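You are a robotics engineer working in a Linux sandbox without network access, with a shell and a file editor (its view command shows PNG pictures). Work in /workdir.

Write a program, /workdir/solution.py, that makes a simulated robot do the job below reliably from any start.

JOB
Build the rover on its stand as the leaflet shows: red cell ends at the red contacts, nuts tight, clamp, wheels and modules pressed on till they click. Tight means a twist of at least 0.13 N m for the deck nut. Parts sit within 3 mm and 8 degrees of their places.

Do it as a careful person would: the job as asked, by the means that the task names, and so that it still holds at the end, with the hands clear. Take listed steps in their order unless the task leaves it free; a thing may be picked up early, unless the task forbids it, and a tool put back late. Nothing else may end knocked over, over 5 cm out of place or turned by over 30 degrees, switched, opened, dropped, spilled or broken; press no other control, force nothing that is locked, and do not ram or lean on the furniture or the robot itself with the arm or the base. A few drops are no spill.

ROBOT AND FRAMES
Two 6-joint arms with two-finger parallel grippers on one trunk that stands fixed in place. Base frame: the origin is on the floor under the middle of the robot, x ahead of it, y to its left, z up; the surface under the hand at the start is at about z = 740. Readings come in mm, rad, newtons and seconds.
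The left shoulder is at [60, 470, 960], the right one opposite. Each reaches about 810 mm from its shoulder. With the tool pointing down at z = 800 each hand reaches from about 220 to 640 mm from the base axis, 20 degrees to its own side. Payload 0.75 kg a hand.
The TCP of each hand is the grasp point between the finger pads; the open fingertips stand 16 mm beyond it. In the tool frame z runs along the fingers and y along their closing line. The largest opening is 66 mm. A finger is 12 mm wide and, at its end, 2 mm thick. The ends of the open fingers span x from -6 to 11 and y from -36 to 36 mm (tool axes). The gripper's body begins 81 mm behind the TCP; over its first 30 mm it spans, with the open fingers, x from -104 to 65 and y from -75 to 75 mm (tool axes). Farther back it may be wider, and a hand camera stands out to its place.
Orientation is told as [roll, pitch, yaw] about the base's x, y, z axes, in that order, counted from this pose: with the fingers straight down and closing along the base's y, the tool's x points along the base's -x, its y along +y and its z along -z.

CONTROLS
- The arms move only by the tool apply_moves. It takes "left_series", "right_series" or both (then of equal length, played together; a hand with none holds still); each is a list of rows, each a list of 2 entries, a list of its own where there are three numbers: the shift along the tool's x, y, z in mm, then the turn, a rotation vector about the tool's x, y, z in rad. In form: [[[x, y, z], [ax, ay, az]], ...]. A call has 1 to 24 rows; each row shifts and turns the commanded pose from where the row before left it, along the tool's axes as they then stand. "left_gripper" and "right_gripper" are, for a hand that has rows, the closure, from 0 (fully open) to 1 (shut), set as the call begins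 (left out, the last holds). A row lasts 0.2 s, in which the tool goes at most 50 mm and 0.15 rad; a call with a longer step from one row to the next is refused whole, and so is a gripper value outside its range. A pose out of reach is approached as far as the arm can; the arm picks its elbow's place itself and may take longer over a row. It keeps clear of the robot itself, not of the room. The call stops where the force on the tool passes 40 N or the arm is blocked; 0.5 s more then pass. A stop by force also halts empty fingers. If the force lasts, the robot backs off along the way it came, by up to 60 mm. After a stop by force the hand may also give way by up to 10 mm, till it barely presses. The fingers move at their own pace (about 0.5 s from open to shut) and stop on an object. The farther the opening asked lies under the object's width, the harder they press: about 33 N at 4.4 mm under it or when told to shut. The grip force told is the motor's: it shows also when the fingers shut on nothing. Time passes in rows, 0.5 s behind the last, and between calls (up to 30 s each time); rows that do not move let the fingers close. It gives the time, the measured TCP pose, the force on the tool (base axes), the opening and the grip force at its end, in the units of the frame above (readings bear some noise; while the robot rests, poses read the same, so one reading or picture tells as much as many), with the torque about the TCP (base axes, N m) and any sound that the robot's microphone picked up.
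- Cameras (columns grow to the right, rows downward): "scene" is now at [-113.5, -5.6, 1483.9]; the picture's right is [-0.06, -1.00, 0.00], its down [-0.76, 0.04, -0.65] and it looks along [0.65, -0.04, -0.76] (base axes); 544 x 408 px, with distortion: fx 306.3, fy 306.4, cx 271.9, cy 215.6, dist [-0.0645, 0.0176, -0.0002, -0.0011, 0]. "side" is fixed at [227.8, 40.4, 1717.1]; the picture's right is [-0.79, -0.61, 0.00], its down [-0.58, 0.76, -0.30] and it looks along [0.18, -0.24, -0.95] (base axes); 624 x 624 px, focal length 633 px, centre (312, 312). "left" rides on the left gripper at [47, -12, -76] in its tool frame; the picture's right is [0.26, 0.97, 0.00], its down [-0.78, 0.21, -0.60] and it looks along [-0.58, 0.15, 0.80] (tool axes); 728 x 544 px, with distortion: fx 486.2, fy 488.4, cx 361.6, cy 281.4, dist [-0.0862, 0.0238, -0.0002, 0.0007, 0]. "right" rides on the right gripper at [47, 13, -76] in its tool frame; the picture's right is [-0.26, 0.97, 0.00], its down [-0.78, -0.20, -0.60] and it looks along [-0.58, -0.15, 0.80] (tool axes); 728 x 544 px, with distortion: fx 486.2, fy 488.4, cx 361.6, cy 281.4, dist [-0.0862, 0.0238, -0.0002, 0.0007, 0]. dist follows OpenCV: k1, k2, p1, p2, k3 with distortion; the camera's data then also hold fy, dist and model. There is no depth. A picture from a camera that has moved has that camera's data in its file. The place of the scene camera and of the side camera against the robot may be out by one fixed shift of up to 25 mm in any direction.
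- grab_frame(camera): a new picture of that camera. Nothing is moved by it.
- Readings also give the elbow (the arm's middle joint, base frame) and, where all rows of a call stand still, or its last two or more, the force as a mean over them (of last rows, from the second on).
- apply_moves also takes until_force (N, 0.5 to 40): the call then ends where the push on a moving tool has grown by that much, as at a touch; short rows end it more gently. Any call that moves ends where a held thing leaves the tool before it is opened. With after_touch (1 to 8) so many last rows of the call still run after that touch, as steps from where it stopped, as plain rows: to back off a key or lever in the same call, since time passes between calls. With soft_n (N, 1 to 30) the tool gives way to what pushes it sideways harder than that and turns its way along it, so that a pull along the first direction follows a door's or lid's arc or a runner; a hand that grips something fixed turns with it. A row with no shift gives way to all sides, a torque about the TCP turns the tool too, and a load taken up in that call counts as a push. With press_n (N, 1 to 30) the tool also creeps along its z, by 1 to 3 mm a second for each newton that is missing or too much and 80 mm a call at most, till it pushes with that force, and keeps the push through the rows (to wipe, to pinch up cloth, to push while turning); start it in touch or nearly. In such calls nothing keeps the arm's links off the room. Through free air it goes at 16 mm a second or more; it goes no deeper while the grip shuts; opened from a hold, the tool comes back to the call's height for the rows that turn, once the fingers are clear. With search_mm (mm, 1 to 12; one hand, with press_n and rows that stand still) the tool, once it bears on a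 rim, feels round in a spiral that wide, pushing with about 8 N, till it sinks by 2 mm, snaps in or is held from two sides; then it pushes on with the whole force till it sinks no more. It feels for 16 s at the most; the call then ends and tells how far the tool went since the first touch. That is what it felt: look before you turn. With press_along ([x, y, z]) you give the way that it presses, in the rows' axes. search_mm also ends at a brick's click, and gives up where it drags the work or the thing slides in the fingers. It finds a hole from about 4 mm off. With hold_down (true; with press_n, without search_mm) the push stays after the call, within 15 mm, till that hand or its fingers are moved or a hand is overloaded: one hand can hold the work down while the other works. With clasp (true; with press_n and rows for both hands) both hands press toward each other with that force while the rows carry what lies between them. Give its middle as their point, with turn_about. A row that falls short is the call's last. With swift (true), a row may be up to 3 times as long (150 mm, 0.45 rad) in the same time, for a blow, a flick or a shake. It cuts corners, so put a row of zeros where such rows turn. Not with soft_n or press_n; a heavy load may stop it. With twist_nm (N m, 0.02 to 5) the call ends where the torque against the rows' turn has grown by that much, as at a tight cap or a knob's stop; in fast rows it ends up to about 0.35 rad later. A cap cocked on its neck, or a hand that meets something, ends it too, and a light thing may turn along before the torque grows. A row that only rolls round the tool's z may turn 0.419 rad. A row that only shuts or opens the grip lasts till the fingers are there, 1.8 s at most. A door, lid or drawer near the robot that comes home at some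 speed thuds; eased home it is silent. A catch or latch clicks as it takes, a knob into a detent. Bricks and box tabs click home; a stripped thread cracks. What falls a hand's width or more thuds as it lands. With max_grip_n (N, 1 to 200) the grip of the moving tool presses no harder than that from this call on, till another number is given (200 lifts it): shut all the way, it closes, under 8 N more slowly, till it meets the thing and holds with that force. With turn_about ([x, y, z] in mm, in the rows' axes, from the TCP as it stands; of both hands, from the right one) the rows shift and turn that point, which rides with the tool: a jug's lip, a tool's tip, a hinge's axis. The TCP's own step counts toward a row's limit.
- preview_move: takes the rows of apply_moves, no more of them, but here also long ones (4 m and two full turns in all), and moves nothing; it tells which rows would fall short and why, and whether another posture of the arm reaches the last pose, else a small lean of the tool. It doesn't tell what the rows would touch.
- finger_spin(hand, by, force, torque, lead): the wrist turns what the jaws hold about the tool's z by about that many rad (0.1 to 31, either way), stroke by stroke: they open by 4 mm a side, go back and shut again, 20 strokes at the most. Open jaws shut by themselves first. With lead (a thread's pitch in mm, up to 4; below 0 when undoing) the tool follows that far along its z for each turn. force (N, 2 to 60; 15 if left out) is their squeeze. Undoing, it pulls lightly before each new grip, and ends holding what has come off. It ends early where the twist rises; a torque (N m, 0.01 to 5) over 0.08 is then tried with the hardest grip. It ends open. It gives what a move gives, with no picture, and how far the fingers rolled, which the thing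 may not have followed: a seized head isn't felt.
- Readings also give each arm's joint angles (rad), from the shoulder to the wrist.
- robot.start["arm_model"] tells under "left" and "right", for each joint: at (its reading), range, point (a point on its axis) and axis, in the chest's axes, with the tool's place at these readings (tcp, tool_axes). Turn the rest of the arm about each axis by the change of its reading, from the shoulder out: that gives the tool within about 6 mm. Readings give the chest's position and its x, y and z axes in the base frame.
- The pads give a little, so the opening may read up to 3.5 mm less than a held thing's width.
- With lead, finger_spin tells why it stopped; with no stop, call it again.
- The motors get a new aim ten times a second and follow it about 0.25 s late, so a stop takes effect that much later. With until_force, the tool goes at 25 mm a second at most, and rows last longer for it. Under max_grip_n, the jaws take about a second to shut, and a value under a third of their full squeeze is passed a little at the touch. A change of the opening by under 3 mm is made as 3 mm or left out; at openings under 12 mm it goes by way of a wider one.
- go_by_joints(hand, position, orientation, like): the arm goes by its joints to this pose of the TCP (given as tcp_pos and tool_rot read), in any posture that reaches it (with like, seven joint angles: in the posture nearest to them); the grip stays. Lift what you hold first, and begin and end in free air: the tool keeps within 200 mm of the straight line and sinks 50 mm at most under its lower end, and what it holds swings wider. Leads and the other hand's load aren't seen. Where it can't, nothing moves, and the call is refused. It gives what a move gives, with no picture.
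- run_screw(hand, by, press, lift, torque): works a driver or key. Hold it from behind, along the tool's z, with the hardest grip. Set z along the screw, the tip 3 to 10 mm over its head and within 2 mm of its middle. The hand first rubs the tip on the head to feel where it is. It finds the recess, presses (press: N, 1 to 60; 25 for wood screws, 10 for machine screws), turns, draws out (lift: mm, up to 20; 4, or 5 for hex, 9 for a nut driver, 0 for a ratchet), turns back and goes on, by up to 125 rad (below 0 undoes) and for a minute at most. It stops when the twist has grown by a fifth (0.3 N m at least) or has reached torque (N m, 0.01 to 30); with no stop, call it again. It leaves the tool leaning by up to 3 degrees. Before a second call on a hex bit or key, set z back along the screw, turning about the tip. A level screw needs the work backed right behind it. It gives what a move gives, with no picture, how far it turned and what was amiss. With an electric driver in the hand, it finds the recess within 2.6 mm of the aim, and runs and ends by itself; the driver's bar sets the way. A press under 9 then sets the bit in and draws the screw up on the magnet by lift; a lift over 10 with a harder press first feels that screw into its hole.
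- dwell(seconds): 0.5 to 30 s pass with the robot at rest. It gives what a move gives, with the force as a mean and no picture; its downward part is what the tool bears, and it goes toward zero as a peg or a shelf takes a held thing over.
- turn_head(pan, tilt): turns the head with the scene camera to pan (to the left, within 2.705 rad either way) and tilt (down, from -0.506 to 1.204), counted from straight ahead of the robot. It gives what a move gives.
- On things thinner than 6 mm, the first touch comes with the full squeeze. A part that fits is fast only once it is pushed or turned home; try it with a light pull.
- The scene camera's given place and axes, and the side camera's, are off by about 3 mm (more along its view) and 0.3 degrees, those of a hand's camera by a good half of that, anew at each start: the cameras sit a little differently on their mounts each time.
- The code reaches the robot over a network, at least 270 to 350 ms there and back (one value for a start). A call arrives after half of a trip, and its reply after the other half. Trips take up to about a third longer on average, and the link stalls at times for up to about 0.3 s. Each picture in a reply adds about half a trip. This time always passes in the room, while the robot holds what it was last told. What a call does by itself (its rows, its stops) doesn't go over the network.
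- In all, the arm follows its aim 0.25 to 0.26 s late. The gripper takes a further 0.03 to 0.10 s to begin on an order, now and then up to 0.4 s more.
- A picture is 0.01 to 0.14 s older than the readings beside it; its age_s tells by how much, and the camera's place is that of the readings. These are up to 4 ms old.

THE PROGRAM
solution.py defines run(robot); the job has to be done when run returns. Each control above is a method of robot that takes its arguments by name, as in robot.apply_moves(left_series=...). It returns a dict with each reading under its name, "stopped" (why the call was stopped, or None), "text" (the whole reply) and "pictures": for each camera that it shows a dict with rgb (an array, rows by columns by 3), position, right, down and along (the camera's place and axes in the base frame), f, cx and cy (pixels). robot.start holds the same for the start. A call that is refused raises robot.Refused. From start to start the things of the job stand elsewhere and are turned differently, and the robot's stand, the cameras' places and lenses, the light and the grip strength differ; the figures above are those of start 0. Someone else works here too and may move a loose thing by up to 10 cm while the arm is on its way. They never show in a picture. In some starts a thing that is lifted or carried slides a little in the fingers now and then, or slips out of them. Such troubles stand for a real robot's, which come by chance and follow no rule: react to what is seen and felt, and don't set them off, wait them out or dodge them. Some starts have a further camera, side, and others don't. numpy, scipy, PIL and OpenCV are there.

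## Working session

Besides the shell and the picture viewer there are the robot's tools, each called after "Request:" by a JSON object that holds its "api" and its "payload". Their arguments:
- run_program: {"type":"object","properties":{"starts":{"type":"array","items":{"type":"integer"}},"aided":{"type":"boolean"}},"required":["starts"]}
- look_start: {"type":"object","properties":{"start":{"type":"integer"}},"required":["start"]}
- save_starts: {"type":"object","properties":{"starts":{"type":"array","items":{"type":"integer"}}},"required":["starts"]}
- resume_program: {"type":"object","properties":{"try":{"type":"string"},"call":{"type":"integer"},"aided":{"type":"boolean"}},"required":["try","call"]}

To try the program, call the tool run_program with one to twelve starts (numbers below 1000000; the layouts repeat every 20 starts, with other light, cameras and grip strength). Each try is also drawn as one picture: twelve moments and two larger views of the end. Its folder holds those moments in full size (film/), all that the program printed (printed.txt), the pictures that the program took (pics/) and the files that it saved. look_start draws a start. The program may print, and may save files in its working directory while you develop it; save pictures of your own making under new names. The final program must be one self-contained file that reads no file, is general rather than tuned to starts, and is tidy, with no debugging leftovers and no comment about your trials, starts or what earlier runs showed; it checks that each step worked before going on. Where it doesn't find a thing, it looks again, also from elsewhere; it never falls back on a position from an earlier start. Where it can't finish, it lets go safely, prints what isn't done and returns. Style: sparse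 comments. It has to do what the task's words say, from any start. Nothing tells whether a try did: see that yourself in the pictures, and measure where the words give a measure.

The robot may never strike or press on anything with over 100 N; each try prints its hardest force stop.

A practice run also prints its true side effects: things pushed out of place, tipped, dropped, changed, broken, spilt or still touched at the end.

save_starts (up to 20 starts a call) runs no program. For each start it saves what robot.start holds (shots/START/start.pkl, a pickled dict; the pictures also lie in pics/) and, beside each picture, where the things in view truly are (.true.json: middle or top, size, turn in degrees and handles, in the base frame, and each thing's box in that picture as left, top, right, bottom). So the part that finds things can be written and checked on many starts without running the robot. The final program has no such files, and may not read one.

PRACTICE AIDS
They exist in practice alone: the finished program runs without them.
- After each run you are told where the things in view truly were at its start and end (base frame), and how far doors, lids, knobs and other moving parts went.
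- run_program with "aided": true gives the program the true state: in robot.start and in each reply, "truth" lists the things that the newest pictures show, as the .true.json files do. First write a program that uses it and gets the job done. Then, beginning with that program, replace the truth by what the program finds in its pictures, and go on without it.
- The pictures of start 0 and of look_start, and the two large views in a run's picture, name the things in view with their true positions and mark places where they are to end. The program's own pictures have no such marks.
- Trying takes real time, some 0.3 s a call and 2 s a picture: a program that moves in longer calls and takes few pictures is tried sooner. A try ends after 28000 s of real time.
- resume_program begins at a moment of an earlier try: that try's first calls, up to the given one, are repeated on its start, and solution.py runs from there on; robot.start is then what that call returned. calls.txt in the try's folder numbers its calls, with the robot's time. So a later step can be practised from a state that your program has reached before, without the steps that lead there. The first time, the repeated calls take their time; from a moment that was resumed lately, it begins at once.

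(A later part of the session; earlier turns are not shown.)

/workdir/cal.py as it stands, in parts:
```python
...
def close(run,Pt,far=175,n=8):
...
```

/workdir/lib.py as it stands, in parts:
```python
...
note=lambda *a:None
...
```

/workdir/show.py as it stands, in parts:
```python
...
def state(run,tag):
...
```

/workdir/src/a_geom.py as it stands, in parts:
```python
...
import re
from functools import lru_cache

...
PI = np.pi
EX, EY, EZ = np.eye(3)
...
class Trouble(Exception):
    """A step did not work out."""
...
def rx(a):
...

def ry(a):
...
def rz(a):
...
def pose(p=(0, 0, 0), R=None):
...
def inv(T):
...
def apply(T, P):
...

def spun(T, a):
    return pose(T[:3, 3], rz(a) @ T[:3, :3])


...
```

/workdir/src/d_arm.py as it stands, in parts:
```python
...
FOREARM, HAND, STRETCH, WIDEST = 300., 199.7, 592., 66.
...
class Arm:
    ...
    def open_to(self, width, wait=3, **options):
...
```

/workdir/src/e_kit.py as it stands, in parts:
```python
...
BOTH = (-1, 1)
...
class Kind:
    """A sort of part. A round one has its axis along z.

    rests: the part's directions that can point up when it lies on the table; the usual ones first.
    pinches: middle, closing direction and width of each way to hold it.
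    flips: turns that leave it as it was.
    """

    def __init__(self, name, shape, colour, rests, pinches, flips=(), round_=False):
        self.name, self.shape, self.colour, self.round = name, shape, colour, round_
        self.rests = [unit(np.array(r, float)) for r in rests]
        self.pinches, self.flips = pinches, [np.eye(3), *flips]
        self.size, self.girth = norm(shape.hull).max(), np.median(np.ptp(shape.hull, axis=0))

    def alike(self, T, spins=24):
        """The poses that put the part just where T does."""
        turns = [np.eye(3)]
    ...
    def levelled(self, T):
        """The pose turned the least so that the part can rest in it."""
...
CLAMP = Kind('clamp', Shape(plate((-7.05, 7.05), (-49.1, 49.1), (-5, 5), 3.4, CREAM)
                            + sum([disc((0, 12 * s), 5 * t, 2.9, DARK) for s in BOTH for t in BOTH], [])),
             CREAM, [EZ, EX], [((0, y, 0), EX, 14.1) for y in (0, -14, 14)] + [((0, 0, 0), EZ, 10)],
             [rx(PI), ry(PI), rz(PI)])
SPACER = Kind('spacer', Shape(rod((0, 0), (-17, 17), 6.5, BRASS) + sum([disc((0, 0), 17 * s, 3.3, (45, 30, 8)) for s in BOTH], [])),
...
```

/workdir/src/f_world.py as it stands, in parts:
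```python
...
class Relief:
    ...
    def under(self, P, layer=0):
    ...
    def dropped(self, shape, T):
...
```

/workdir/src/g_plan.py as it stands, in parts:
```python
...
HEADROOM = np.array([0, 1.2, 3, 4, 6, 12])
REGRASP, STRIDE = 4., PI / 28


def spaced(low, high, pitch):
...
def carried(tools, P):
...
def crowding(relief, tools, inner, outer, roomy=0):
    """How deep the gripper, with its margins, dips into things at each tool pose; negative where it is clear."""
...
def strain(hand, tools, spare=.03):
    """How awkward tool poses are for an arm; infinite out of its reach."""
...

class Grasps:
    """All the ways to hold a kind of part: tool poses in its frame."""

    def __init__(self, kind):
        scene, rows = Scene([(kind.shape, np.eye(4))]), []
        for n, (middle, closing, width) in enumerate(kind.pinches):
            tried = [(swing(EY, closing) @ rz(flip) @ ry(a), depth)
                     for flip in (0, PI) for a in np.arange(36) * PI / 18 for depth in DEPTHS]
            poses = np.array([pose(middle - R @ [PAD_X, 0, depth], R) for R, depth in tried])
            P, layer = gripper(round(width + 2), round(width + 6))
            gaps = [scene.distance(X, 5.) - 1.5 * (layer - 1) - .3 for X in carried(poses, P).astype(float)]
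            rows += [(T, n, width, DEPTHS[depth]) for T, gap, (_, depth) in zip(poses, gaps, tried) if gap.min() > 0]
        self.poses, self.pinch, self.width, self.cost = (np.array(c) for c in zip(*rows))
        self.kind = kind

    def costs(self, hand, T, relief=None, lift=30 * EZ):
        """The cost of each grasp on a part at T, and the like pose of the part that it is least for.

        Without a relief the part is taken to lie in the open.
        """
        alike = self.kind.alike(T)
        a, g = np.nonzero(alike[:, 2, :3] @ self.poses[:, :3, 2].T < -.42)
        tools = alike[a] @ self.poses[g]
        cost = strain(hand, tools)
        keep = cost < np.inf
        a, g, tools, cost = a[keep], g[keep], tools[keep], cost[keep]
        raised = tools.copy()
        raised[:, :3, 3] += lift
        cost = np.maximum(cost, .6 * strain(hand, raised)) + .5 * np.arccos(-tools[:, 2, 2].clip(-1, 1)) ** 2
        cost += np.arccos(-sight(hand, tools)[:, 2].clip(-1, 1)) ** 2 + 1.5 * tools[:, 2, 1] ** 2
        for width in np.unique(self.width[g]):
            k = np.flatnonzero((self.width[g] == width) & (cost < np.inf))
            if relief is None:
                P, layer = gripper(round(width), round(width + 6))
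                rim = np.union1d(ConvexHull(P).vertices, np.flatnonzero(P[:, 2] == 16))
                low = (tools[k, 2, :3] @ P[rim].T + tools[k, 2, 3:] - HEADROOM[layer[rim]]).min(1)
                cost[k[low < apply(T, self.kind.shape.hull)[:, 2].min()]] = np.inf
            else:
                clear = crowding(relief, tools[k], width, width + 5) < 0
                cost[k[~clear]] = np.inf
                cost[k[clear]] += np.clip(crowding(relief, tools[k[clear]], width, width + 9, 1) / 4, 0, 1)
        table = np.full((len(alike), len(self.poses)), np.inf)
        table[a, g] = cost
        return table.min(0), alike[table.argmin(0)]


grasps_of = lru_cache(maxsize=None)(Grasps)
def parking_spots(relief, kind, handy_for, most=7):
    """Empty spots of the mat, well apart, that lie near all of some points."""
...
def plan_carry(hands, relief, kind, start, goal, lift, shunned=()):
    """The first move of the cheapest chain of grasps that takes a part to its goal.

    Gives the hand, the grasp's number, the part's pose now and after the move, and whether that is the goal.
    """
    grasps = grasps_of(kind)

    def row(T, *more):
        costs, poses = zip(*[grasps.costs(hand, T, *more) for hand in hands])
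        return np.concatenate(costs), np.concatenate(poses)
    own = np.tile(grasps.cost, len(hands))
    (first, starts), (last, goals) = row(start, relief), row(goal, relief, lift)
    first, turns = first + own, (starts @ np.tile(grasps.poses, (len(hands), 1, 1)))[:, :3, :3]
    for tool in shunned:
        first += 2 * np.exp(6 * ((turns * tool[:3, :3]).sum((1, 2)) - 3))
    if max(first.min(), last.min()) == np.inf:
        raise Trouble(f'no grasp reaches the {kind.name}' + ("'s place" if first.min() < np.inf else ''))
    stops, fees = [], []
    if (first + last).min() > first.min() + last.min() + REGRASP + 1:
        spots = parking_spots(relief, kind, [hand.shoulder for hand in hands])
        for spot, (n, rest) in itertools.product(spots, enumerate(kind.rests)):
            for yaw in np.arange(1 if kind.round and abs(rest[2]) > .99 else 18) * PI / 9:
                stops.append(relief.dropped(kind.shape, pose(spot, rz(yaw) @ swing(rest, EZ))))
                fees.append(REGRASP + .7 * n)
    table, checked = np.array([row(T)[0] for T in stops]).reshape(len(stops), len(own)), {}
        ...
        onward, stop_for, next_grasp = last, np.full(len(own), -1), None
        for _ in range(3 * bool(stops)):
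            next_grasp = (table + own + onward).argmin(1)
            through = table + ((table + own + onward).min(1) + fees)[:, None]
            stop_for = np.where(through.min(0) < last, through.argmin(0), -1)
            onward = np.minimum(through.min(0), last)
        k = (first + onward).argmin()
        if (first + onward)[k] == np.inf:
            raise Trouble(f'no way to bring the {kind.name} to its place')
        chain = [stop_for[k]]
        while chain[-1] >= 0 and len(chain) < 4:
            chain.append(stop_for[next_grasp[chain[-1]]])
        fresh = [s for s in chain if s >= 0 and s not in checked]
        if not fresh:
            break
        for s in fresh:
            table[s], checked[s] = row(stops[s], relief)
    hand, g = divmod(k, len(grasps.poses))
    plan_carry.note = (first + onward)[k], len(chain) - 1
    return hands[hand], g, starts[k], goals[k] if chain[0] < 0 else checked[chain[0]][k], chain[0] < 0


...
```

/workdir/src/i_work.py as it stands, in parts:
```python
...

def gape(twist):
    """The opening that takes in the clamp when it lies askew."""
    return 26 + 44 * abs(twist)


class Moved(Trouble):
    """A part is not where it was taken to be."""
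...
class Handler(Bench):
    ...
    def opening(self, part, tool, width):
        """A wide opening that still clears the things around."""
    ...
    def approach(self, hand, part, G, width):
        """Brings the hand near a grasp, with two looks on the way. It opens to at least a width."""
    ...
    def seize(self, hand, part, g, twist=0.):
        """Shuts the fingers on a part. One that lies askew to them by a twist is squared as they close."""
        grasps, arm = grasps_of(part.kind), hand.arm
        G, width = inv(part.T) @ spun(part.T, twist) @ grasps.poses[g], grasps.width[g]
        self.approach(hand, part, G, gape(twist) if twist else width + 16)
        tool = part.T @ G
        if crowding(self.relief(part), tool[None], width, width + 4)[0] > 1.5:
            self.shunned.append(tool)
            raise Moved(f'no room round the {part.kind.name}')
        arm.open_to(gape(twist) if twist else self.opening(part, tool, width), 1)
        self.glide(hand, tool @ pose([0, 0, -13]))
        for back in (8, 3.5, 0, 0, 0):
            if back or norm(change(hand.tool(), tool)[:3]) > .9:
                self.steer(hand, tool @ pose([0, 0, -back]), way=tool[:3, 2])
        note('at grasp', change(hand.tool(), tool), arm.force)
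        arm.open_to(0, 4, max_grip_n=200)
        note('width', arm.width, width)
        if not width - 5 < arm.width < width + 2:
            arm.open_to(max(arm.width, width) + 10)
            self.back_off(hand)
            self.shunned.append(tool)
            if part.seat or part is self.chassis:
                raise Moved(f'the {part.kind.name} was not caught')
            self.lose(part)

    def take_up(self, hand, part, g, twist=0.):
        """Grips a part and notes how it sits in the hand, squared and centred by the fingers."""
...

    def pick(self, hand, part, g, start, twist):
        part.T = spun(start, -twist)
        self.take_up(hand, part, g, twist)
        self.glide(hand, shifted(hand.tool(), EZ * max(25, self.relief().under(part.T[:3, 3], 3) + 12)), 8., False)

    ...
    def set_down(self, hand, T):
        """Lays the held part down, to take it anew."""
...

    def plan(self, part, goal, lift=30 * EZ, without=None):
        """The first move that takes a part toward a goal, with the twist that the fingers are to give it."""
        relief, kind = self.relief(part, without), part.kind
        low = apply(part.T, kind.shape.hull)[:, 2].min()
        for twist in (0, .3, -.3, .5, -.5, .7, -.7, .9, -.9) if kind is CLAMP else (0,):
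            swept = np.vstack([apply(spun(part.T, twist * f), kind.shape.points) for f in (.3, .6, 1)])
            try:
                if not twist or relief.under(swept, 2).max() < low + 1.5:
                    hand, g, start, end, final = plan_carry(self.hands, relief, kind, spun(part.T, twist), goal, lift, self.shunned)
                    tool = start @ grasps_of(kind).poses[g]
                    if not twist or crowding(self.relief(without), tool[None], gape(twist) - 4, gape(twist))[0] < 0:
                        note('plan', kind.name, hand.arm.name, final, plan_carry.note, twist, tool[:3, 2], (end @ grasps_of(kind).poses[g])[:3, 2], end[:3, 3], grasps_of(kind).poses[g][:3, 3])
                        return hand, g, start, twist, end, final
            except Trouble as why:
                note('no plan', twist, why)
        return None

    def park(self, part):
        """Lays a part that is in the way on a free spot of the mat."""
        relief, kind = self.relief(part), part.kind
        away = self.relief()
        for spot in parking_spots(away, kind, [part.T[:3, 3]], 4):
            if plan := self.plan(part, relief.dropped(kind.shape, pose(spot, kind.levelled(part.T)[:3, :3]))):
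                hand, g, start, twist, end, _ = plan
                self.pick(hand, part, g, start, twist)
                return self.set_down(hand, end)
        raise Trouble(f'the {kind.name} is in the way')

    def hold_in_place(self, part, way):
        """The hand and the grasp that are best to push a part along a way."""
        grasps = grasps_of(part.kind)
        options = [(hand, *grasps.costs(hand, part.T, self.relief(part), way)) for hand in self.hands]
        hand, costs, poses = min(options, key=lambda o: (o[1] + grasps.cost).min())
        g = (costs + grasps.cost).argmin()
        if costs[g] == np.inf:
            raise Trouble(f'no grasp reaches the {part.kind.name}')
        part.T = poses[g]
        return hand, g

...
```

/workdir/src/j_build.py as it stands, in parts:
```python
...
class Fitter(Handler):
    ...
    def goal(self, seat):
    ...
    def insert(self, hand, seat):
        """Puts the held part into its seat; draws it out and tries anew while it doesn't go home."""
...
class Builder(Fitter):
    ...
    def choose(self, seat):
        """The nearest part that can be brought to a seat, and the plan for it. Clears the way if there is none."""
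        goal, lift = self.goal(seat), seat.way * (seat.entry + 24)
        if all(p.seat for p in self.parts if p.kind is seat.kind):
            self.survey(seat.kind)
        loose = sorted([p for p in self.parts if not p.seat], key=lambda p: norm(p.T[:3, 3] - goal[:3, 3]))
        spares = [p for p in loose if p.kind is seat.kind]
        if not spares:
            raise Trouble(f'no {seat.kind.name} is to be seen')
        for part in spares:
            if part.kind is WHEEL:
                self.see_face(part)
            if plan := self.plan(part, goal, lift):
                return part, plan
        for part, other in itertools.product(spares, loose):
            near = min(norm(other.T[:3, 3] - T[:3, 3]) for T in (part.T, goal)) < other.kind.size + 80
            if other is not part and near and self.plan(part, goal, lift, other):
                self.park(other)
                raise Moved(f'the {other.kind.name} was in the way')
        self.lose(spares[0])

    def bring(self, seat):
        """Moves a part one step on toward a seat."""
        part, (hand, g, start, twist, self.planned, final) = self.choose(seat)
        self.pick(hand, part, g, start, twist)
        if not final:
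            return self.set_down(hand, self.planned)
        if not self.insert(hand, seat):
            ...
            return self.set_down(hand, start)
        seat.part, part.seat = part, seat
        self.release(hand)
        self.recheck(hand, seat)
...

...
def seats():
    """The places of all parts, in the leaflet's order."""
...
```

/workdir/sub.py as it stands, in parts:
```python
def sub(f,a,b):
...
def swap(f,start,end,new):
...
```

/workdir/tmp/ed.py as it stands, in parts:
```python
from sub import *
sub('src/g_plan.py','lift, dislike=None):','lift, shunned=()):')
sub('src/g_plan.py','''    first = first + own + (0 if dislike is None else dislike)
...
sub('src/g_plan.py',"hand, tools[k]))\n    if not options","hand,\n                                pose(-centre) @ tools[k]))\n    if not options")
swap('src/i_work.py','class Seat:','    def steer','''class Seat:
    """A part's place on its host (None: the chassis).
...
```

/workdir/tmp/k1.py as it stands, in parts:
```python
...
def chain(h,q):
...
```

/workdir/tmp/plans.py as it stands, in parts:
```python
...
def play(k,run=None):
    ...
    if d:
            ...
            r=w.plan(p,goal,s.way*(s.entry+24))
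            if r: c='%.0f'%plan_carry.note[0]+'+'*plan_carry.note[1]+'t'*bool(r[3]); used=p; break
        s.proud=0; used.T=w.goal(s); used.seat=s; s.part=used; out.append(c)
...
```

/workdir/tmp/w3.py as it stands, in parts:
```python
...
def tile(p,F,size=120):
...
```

View /workdir/tmp/m.png

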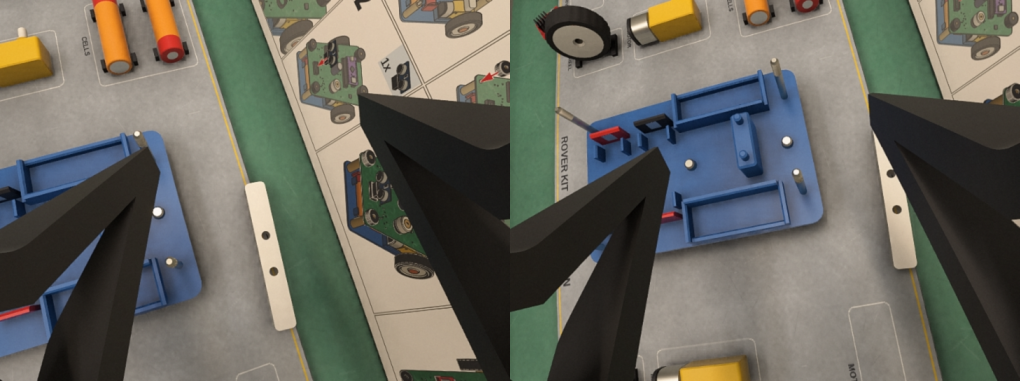

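```bash
cd /workdir && cat > tmp/e.py <<'E'
import sys; sys.path.insert(0,'/workdir')
from sub import *
sub('src/e_kit.py','''    pinches: middle, closing direction and width of each way to hold it.
    flips: turns that leave it as it was.
    """

    def __init__(self, name, shape, colour, rests, pinches, flips=(), round_=False):''','''    pinches: middle, closing direction and width of each way to hold it; the weak ones only serve to carry it.
    flips: turns that leave it as it was.
    """

    def __init__(self, name, shape, colour, rests, pinches, flips=(), round_=False, weak=()):''')
sub('src/e_kit.py','self.pinches, self.flips = pinches, [np.eye(3), *flips]','self.pinches, self.firm, self.flips = [*pinches, *weak], len(pinches), [np.eye(3), *flips]')
sub('src/e_kit.py','''             [rx(PI), ry(PI), rz(PI)])''','''             [rx(PI), ry(PI), rz(PI)], weak=[((0, 34 * s, 0), EX, 14.1) for s in BOTH])''')
sub('src/a_geom.py','''def spun(T, a):
    return pose(T[:3, 3], rz(a) @ T[:3, :3])
''','''def spun(T, a, pivot):
    """Poses turned about upright axes through pivots."""
    out = pose(R=rz(a)) @ T
    out[..., :3, 3] += pivot - pivot @ rz(a).T
    return out
''')
sub('src/i_work.py','''def gape(twist):
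    """The opening that takes in the clamp when it lies askew."""
    return 26 + 44 * abs(twist)


''','')
sub('src/g_plan.py','''class Grasps:''','''def gape(width, twist):
    """The least opening for a part that lies askew to the fingers by a twist."""
    return min(width + 5 + (5 + 44 * abs(twist) if twist else 0), WIDEST)


class Grasps:''')
sub('src/g_plan.py','''        self.kind = kind

    def costs(self, hand, T, relief=None, lift=30 * EZ):
        """The cost of each grasp on a part at T, and the like pose of the part that it is least for.

        Without a relief the part is taken to lie in the open.
        """
''','''        self.kind, self.middle = kind, np.array([kind.pinches[n][0] for n in self.pinch], float)
        self.weak = np.where(self.pinch < kind.firm, 0, np.inf)

    def costs(self, hand, T, relief=None, lift=30 * EZ, twist=0.):
        """The cost of each grasp on a part at T, and the like pose of the part that it is least for.

        Without a relief the part is taken to lie in the open. With a twist the fingers turn it as they close.
        """
''')
sub('src/g_plan.py','''        tools = alike[a] @ self.poses[g]
        cost = strain(hand, tools)
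''','''        pivots = alike[a, :3, 3] + np.einsum('nij,nj->ni', alike[a, :3, :3], self.middle[g])
        tools = spun(alike[a] @ self.poses[g], twist, pivots)
        cost = strain(hand, tools)
        for part in (.3, .6, 1) if twist else ():
            swept = carried(spun(alike[a], twist * part, pivots), self.kind.shape.points[::6])
            cost[(relief.under(swept, 2) > swept[..., 2] + 1.5).any(1)] = np.inf
''')
sub('src/g_plan.py','clear = crowding(relief, tools[k], width, width + 5) < 0','clear = crowding(relief, tools[k], width, gape(width, twist)) < 0')
sub('src/g_plan.py','''    Gives the hand, the grasp's number, the part's pose now and after the move, and whether that is the goal.
''','''    The clamp, being slender, may be taken askew where it can't be taken otherwise.
''')
sub('src/g_plan.py','''    (first, starts), (last, goals) = row(start, relief), row(goal, relief, lift)
    first, turns = first + own, (starts @ np.tile(grasps.poses, (len(hands), 1, 1)))[:, :3, :3]
''','''    last, goals = row(goal, relief, lift)
    last += np.tile(grasps.weak, len(hands))
    twists = np.array([0, .25, -.25, .45, -.45, .65, -.65, .85, -.85] if kind is CLAMP else [0.])
    first, starts = (np.array(c) for c in zip(*[row(start, relief, 30 * EZ, twist) for twist in twists]))
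    first += (4 * (twists != 0) + 3 * np.abs(twists))[:, None]
    twists, starts, first = twists[first.argmin(0)], starts[first.argmin(0), np.arange(len(own))], first.min(0) + own
    turns = (starts @ np.tile(grasps.poses, (len(hands), 1, 1)))[:, :3, :3]
''')
sub('src/g_plan.py','''        raise Trouble(f'no grasp reaches the {kind.name}' + ("'s place" if first.min() < np.inf else ''))''','''        return None''')
sub('src/g_plan.py','''            raise Trouble(f'no way to bring the {kind.name} to its place')''','''            return None''')
sub('src/g_plan.py','''    return hands[hand], g, starts[k], goals[k] if chain[0] < 0 else checked[chain[0]][k], chain[0] < 0''',
'''    return Move(hands[hand], g, twists[k], starts[k], goals[k] if chain[0] < 0 else checked[chain[0]][k], chain[0] < 0)''')
sub('src/g_plan.py','''REGRASP, STRIDE = 4., PI / 28
''','''REGRASP, STRIDE = 4., PI / 28
Move = namedtuple('Move', 'hand grasp twist start end final')
''')
sub('src/a_geom.py','from functools','from collections import namedtuple\nfrom functools')
swap('src/i_work.py','    def plan(self, part','    def park(','''    def plan(self, part, goal, lift=30 * EZ, without=None):
        m = plan_carry(self.hands, self.relief(part, without), part.kind, part.T, goal, lift, self.shunned)
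        note('plan', part.kind.name, *((m.hand.arm.name, m.final, plan_carry.note, m.twist, (m.start @ (G := grasps_of(part.kind).poses[m.grasp]))[:3, 2], (m.end @ G)[:3, 2], m.end[:3, 3], G[:3, 3]) if m else ()))
        return m

''')
swap('src/i_work.py','    def park(','    def hold_in_place','''    def park(self, part):
        """Lays a part that is in the way on a free spot of the mat."""
        relief, kind = self.relief(), part.kind
        for spot in parking_spots(relief, kind, [part.T[:3, 3]], 4):
            if move := self.plan(part, relief.dropped(kind.shape, pose(spot, kind.levelled(part.T)[:3, :3]))):
                self.pick(part, move)
                return self.set_down(move.hand, move.end)
        raise Trouble(f'the {kind.name} is in the way')

''')
sub('src/i_work.py','''        hand, costs, poses = min(options, key=lambda o: (o[1] + grasps.cost).min())
        g = (costs + grasps.cost).argmin()
        if costs[g] == np.inf:''','''        hand, costs, poses = min(options, key=lambda o: (o[1] + grasps.cost + grasps.weak).min())
        g = (costs + grasps.cost + grasps.weak).argmin()
        if costs[g] + grasps.weak[g] == np.inf:''')
sub('src/i_work.py','''    def pick(self, hand, part, g, start, twist):
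        part.T = spun(start, -twist)
        self.take_up(hand, part, g, twist)
''','''    def pick(self, part, move):
        hand, part.T = move.hand, move.start
        self.take_up(hand, part, move.grasp, move.twist)
''')
sub('src/i_work.py','''        G, width = inv(part.T) @ spun(part.T, twist) @ grasps.poses[g], grasps.width[g]
        self.approach(hand, part, G, gape(twist) if twist else width + 16)''','''        G = inv(part.T) @ spun(part.T @ grasps.poses[g], twist, apply(part.T, grasps.middle[g]))
        width, least = grasps.width[g], gape(grasps.width[g], twist)
        self.approach(hand, part, G, max(least, width + 16))''')
sub('src/i_work.py','arm.open_to(gape(twist) if twist else self.opening(part, tool, width), 1)','arm.open_to(self.opening(part, tool, least - 5), 1)')
sub('src/j_build.py','''            if plan := self.plan(part, goal, lift):
                return part, plan''','''            if move := self.plan(part, goal, lift):
                return part, move''')
swap('src/j_build.py','        part, (hand, g, start','        seat.part, part.seat','''        part, move = self.choose(seat)
        hand, self.planned = move.hand, move.end
        self.pick(part, move)
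        if not move.final:
            return self.set_down(hand, move.end)
        if not self.insert(hand, seat):
            self.shunned.append(move.start @ grasps_of(part.kind).poses[move.grasp])
            return self.set_down(hand, move.start)
''')
sub('tmp/plans.py',"bool(r[3])","bool(r.twist)")
E
python3 tmp/e.py; cat > tmp/x.py <<'E'
from tmp.sv import *
import lib
for k in (3,14,15,0,16):
    w,_,n=state(RUNS[k],'s'); S=seats(); w.shunned=[]; lib.LOUD=1
    p=[p for p in w.parts if p.kind is CLAMP][0]; t=time.time()
    w.plan(p,w.goal(S[2]),30*EZ); print(time.time()-t)
E
./py tmp/x.py
```

```text
plan clamp right True (np.float64(10.112251929802586), 0) -0.45 [ 0.04  0.5  -0.87] [ 0.    0.5  -0.87] [44.18 -0.01 51.1 ] [ -0.    24.36 -11.34]
0.9757394790649414
plan clamp
0.5718100070953369
plan clamp right True (np.float64(7.405457184862528), 0) 0.45 [ 0.05 -0.34 -0.94] [ 0.    0.34 -0.94] [43.87  0.02 51.1 ] [  0.   -22.23  12.97]
0.45963215827941895
plan clamp right True (np.float64(3.9012790680943508), 0) 0.0 [ 0.  0. -1.] [-0.  0. -1.] [44.04  0.1  51.1 ] [ -0.  -17.3 -15. ]
0.39015889167785645
plan clamp right True (np.float64(3.5999038038568196), 0) 0.0 [ 0.    0.5  -0.87] [-0.    0.5  -0.87] [44.12 -0.16 51.1 ] [ -0.   -24.36 -11.34]
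0.43477702140808105
```

```bash
cd /workdir && ls && wc -l src/*.py
```

```text
ba.py
build.py
cal.py
exp
lib.py
models.py
mont.py
o.sh
parts.py
pics
py
runs
shots
show.py
solution.py
src
src_026
start0
sub.py
tmp
   141 src/a_geom.py
   153 src/b_shape.py
   236 src/c_vision.py
   236 src/d_arm.py
   170 src/e_kit.py
   313 src/f_world.py
   262 src/g_plan.py
   205 src/h_bench.py
   232 src/i_work.py
   364 src/j_build.py
  2312 total
```

```bash
cd /workdir && cat src/g_plan.py
```

```text
# ---------------------------------------------------------------- planning

PAD_X = 3.3
FINGER = np.array([[-81, -20, 20, 16, 36], [-60, -26, 33, 6, 29], [-45, -22, 27, 4.5, 24], [0, -7.5, 13.7, 0, 7.8],
                   [16, -2.4, 9, 0, 2]])
PALM = [((-21, 21), (-76, 76), (-112, -79)), ((-36, 32), (-36, 36), (-150, -104)), ((45, 65), (-23, 23), (-92, -73)),
        ((-114, -62), (-23, 23), (-143, -102)), ((-32, 32), (-32, 32), (-235, -150))]
DEPTHS = {6: 0., 10: .1, 13: .6, 15: 1.6}
HEADROOM = np.array([0, 1.2, 3, 4, 6, 12])
REGRASP, STRIDE = 4., PI / 28
Move = namedtuple('Move', 'hand grasp twist start end final')


def spaced(low, high, pitch):
    return np.linspace(low, high, int(np.ceil((high - low) / pitch)) + 1)


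@lru_cache(maxsize=None)
def gripper(inner, outer):
    """Points on the gripper while it opens from one width to another, and the relief layer that each is tried on."""
    rows = []
    for z in (16, 13, 10, 6, 2, -2, -7, -12, -20, -28, -36, -45, -53, -60, -70, -80):
        x0, x1, y0, y1 = (np.interp(z, FINGER[:, 0], column) for column in FINGER.T[1:])
        rows += [(x, side * y, z, 1 if z > -15 else 3) for x in spaced(x0, x1, 3.2 if z > -15 else 11)
                 for y in (y0 + inner / 2, y1 + outer / 2) for side in BOTH]
    for spans in PALM:
        P = np.array(list(itertools.product(*[spaced(*s, 22) for s in spans])))
        rows += [(*p, 4) for p in P[((P == P.min(0)) | (P == P.max(0))).sum(1) > 1]]
    rows = np.array(rows, np.float32)
    return rows[:, :3], rows[:, 3].astype(int)


def carried(tools, P):
    return P @ tools[:, :3, :3].transpose(0, 2, 1).astype(np.float32) + tools[:, None, :3, 3].astype(np.float32)


def crowding(relief, tools, inner, outer, roomy=0):
    """How deep the gripper, with its margins, dips into things at each tool pose; negative where it is clear."""
    P, layer = gripper(round(inner), round(outer))
    dips = [np.zeros(0)]
    for first in range(0, len(tools), 500):
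        X = carried(tools[first:first + 500], P)
        dips.append((relief.under(X, layer + roomy) + HEADROOM[layer + roomy] - X[..., 2]).max(1))
    return np.concatenate(dips)


def strain(hand, tools, spare=.03):
    """How awkward tool poses are for an arm; infinite out of its reach."""
    q, far = hand.arm.joints(inv(hand.base) @ tools)
    q = q - hand.bend(hand.arm.q)
    margin = np.minimum(q - LOW, HIGH - q)
    bent = q[:, 2] - CRANK
    cost = 1.5 * (np.maximum(.95 - bent, 0) / .4) ** 2 + .6 * (np.maximum(1 - margin / .25, 0) ** 2).sum(1)
    return np.where((margin.min(1) > spare) & (bent > .36 + 3 * spare) & (far > 250), cost, np.inf)


def sight(hand, tools):
    """The line from the camera to the fingertips."""
    return tools[..., :3, :3] @ unit(10 * EZ - hand.mount[:3, 3])


def gape(width, twist):
    """The least opening for a part that lies askew to the fingers by a twist."""
    return min(width + 5 + (5 + 44 * abs(twist) if twist else 0), WIDEST)


class Grasps:
    """All the ways to hold a kind of part: tool poses in its frame."""

    def __init__(self, kind):
        scene, rows = Scene([(kind.shape, np.eye(4))]), []
        for n, (middle, closing, width) in enumerate(kind.pinches):
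            tried = [(swing(EY, closing) @ rz(flip) @ ry(a), depth)
                     for flip in (0, PI) for a in np.arange(36) * PI / 18 for depth in DEPTHS]
            poses = np.array([pose(middle - R @ [PAD_X, 0, depth], R) for R, depth in tried])
            P, layer = gripper(round(width + 2), round(width + 6))
            gaps = [scene.distance(X, 5.) - 1.5 * (layer - 1) - .3 for X in carried(poses, P).astype(float)]
            rows += [(T, n, width, DEPTHS[depth]) for T, gap, (_, depth) in zip(poses, gaps, tried) if gap.min() > 0]
        self.poses, self.pinch, self.width, self.cost = (np.array(c) for c in zip(*rows))
        self.kind, self.middle = kind, np.array([kind.pinches[n][0] for n in self.pinch], float)
        self.weak = np.where(self.pinch < kind.firm, 0, np.inf)

    def costs(self, hand, T, relief=None, lift=30 * EZ, twist=0.):
        """The cost of each grasp on a part at T, and the like pose of the part that it is least for.

        Without a relief the part is taken to lie in the open. With a twist the fingers turn it as they close.
        """
        alike = self.kind.alike(T)
        a, g = np.nonzero(alike[:, 2, :3] @ self.poses[:, :3, 2].T < -.42)
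        pivots = alike[a, :3, 3] + np.einsum('nij,nj->ni', alike[a, :3, :3], self.middle[g])
        tools = spun(alike[a] @ self.poses[g], twist, pivots)
        cost = strain(hand, tools)
        for part in (.3, .6, 1) if twist else ():
            swept = carried(spun(alike[a], twist * part, pivots), self.kind.shape.points[::6])
            cost[(relief.under(swept, 2) > swept[..., 2] + 1.5).any(1)] = np.inf
        keep = cost < np.inf
        a, g, tools, cost = a[keep], g[keep], tools[keep], cost[keep]
        raised = tools.copy()
        raised[:, :3, 3] += lift
        cost = np.maximum(cost, .6 * strain(hand, raised)) + .5 * np.arccos(-tools[:, 2, 2].clip(-1, 1)) ** 2
        cost += np.arccos(-sight(hand, tools)[:, 2].clip(-1, 1)) ** 2 + 1.5 * tools[:, 2, 1] ** 2
        for width in np.unique(self.width[g]):
            k = np.flatnonzero((self.width[g] == width) & (cost < np.inf))
            if relief is None:
                P, layer = gripper(round(width), round(width + 6))
                rim = np.union1d(ConvexHull(P).vertices, np.flatnonzero(P[:, 2] == 16))
                low = (tools[k, 2, :3] @ P[rim].T + tools[k, 2, 3:] - HEADROOM[layer[rim]]).min(1)
                cost[k[low < apply(T, self.kind.shape.hull)[:, 2].min()]] = np.inf
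            else:
                clear = crowding(relief, tools[k], width, gape(width, twist)) < 0
                cost[k[~clear]] = np.inf
                cost[k[clear]] += np.clip(crowding(relief, tools[k[clear]], width, width + 9, 1) / 4, 0, 1)
        table = np.full((len(alike), len(self.poses)), np.inf)
        table[a, g] = cost
        return table.min(0), alike[table.argmin(0)]


grasps_of = lru_cache(maxsize=None)(Grasps)


def parking_spots(relief, kind, handy_for, most=7):
    """Empty spots of the mat, well apart, that lie near all of some points."""
    P = np.array([(x, y, 0.) for x in np.arange(-121, 120, 8) for y in np.arange(-336, 337, 8)])
    ring = np.array([(r * np.cos(a), r * np.sin(a), 0) for r in spaced(0, kind.size * .9, 6) for a in np.arange(24) * PI / 12])
    P = P[np.all([np.abs(relief.under(P[:, None] + ring, layer)).max(1) < .5 for layer in (0, 2)], 0)]
    cost = np.max([norm(P - point) for point in handy_for], 0)
    cost += relief.under(P[:, None] + ring * (1 + 25 / kind.size), 3).max(1) * 2
    spots = []
    while len(spots) < most and (cost < np.inf).any():
        spots.append(P[cost.argmin()])
        cost = np.where(norm(P - spots[-1]) < 50 + 12 * len(spots), np.inf, cost)
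    return spots


def plan_carry(hands, relief, kind, start, goal, lift, shunned=()):
    """The first move of the cheapest chain of grasps that takes a part to its goal.

    The clamp, being slender, may be taken askew where it can't be taken otherwise.
    """
    grasps = grasps_of(kind)

    def row(T, *more):
        costs, poses = zip(*[grasps.costs(hand, T, *more) for hand in hands])
        return np.concatenate(costs), np.concatenate(poses)
    own = np.tile(grasps.cost, len(hands))
    last, goals = row(goal, relief, lift)
    last += np.tile(grasps.weak, len(hands))
    twists = np.array([0, .25, -.25, .45, -.45, .65, -.65, .85, -.85] if kind is CLAMP else [0.])
    first, starts = (np.array(c) for c in zip(*[row(start, relief, 30 * EZ, twist) for twist in twists]))
    first += (4 * (twists != 0) + 3 * np.abs(twists))[:, None]
    twists, starts, first = twists[first.argmin(0)], starts[first.argmin(0), np.arange(len(own))], first.min(0) + own
    turns = (starts @ np.tile(grasps.poses, (len(hands), 1, 1)))[:, :3, :3]
    for tool in shunned:
        first += 2 * np.exp(6 * ((turns * tool[:3, :3]).sum((1, 2)) - 3))
    if max(first.min(), last.min()) == np.inf:
        return None
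    stops, fees = [], []
    if (first + last).min() > first.min() + last.min() + REGRASP + 1:
        spots = parking_spots(relief, kind, [hand.shoulder for hand in hands])
        for spot, (n, rest) in itertools.product(spots, enumerate(kind.rests)):
            for yaw in np.arange(1 if kind.round and abs(rest[2]) > .99 else 18) * PI / 9:
                stops.append(relief.dropped(kind.shape, pose(spot, rz(yaw) @ swing(rest, EZ))))
                fees.append(REGRASP + .7 * n)
    table, checked = np.array([row(T)[0] for T in stops]).reshape(len(stops), len(own)), {}
    while True:
        onward, stop_for, next_grasp = last, np.full(len(own), -1), None
        for _ in range(3 * bool(stops)):
            next_grasp = (table + own + onward).argmin(1)
            through = table + ((table + own + onward).min(1) + fees)[:, None]
            stop_for = np.where(through.min(0) < last, through.argmin(0), -1)
            onward = np.minimum(through.min(0), last)
        k = (first + onward).argmin()
        if (first + onward)[k] == np.inf:
            return None
        chain = [stop_for[k]]
        while chain[-1] >= 0 and len(chain) < 4:
            chain.append(stop_for[next_grasp[chain[-1]]])
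        fresh = [s for s in chain if s >= 0 and s not in checked]
        if not fresh:
            break
        for s in fresh:
            table[s], checked[s] = row(stops[s], relief)
    hand, g = divmod(k, len(grasps.poses))
    plan_carry.note = (first + onward)[k], len(chain) - 1
    return Move(hands[hand], g, twists[k], starts[k], goals[k] if chain[0] < 0 else checked[chain[0]][k], chain[0] < 0)


def plan_stroke(hands, relief, centre):
    """The hand, and the tool poses about a nut's centre, of the best clockwise stroke."""
    options, count = [], round(2 * PI / STRIDE)
    for hand, tilt, side, dip in itertools.product(hands, np.arange(0, 1.15, .1), BOTH, (4.2, 2.3)):
        R = ry(side * tilt) @ DOWN
        grip = pose((2.4 * np.sin(tilt) - dip) * EZ - R @ [PAD_X - side * min(11 * tilt, PAD_X), 0, 16], R)
        tools = np.array([pose(centre, rz(-a)) @ grip for a in np.arange(count) * STRIDE])
        cost = strain(hand, tools)
        cost[crowding(relief, tools, 22, 29) > 0] = np.inf
        q = hand.arm.joints(inv(hand.base) @ tools)[0]
        open_ = (cost < np.inf) & (np.abs(q - np.roll(q, 1, 0)).max(1) < .45)
        for first in np.flatnonzero(open_ & ~np.roll(open_, 1)):
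            k = (first + np.arange(np.argmin(np.roll(open_, -first)))) % count
            if len(k) > 3:
                options.append((2.5 / (len(k) - 1) / STRIDE + 2 * tilt + .3 * cost[k].mean() - .1 * side - .3 * dip, hand,
                                pose(-centre) @ tools[k]))
    if not options:
        raise Trouble('no way to turn a nut')
    return min(options, key=lambda o: o[0])[1:]


LOOKS = np.array([rz(lean) @ ry(tilt) @ rz(roll - lean) @ DOWN for tilt in np.arange(5) * .22
                  for lean in np.arange(16 if tilt else 1) * PI / 8 for roll in np.arange(12) * PI / 6])


def plan_look(hands, relief, point, distance, along=-EZ):
    """The hand and the tool pose that show a point best from a distance."""
    options = []
    for hand in hands:
        tools = np.tile(np.eye(4), (len(LOOKS), 1, 1))
        aim = apply(hand.mount, np.array([0, .07, 1]) * distance)
        tools[:, :3, :3], tools[:, :3, 3] = LOOKS, point - LOOKS @ aim
        cost = strain(hand, tools) + 5 * np.arccos((LOOKS @ hand.mount[:3, 2] @ unit(along)).clip(-1, 1)) ** 2
        cost += .15 * np.abs(hand.arm.joints(inv(hand.base) @ tools)[0] - hand.arm.q).max(1)
        k = np.flatnonzero(cost < np.inf)
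        cost[k[crowding(relief, tools[k], WIDEST, WIDEST, 1) > -15]] = np.inf
        options.append((cost.min(), hand, tools[cost.argmin()]))
    cost, hand, tool = min(options, key=lambda o: o[0])
    if cost == np.inf:
        raise Trouble('no pose to look from')
    return hand, tool


def plan_route(hand, relief, goal):
    """Joint angles to pass on the way to a tool pose, clear of everything."""
    def raised(T, height):
        inward = unit((hand.shoulder - T[:3, 3]) * [1, 1, 0])
        tools = np.array([shifted(T, height * EZ + pull * inward) for pull in (0, .3 * height, .7 * height, height)])
        return [hand.joints(T) for T in tools[strain(hand, tools) < np.inf][:1]] if height else []

    def dip(path):
        q = np.vstack([np.linspace(a, b, 2 + int(np.abs(b - a) @ LEVER / 18)) for a, b in zip(path, path[1:])])
        tools = np.array([hand.tool(k) for k in q])
        dips = crowding(relief, tools, hand.arm.width, hand.arm.width, 1)
        if hand.load:
            X = carried(tools, apply(hand.grip, hand.load.kind.shape.points[::4]))
            dips = np.maximum(dips, (relief.under(X, 2) - X[..., 2]).max(1))
        from_ends = [norm(tools[:, :3, 3] - tools[k, :3, 3]) + 60 * norm(q - q[k]) for k in (0, -1)]
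        allowed = np.max([np.maximum(dips[k] + 1.5 - .25 * d, -14) for k, d in zip((0, -1), from_ends)], 0)
        return (dips - allowed).max()
    here, end, tried = hand.tool(), hand.joints(goal), []
    for up, down in sorted(itertools.product((0, 35, 80, 150), repeat=2), key=sum):
        path = [*raised(here, up), *raised(goal, down), end]
        tried.append((dip([hand.arm.q, *path]), path))
        if tried[-1][0] < 0:
            return path
    for via in (hand.idle, (hand.idle + end) / 2):
        path = [*raised(here, 80), via, *raised(goal, 80), end]
        tried.append((dip([hand.arm.q, *path]), path))
    depth, path = min(tried, key=lambda t: t[0])
    if depth > 10:
        raise Trouble('no clear way for the arm')
    return path
```

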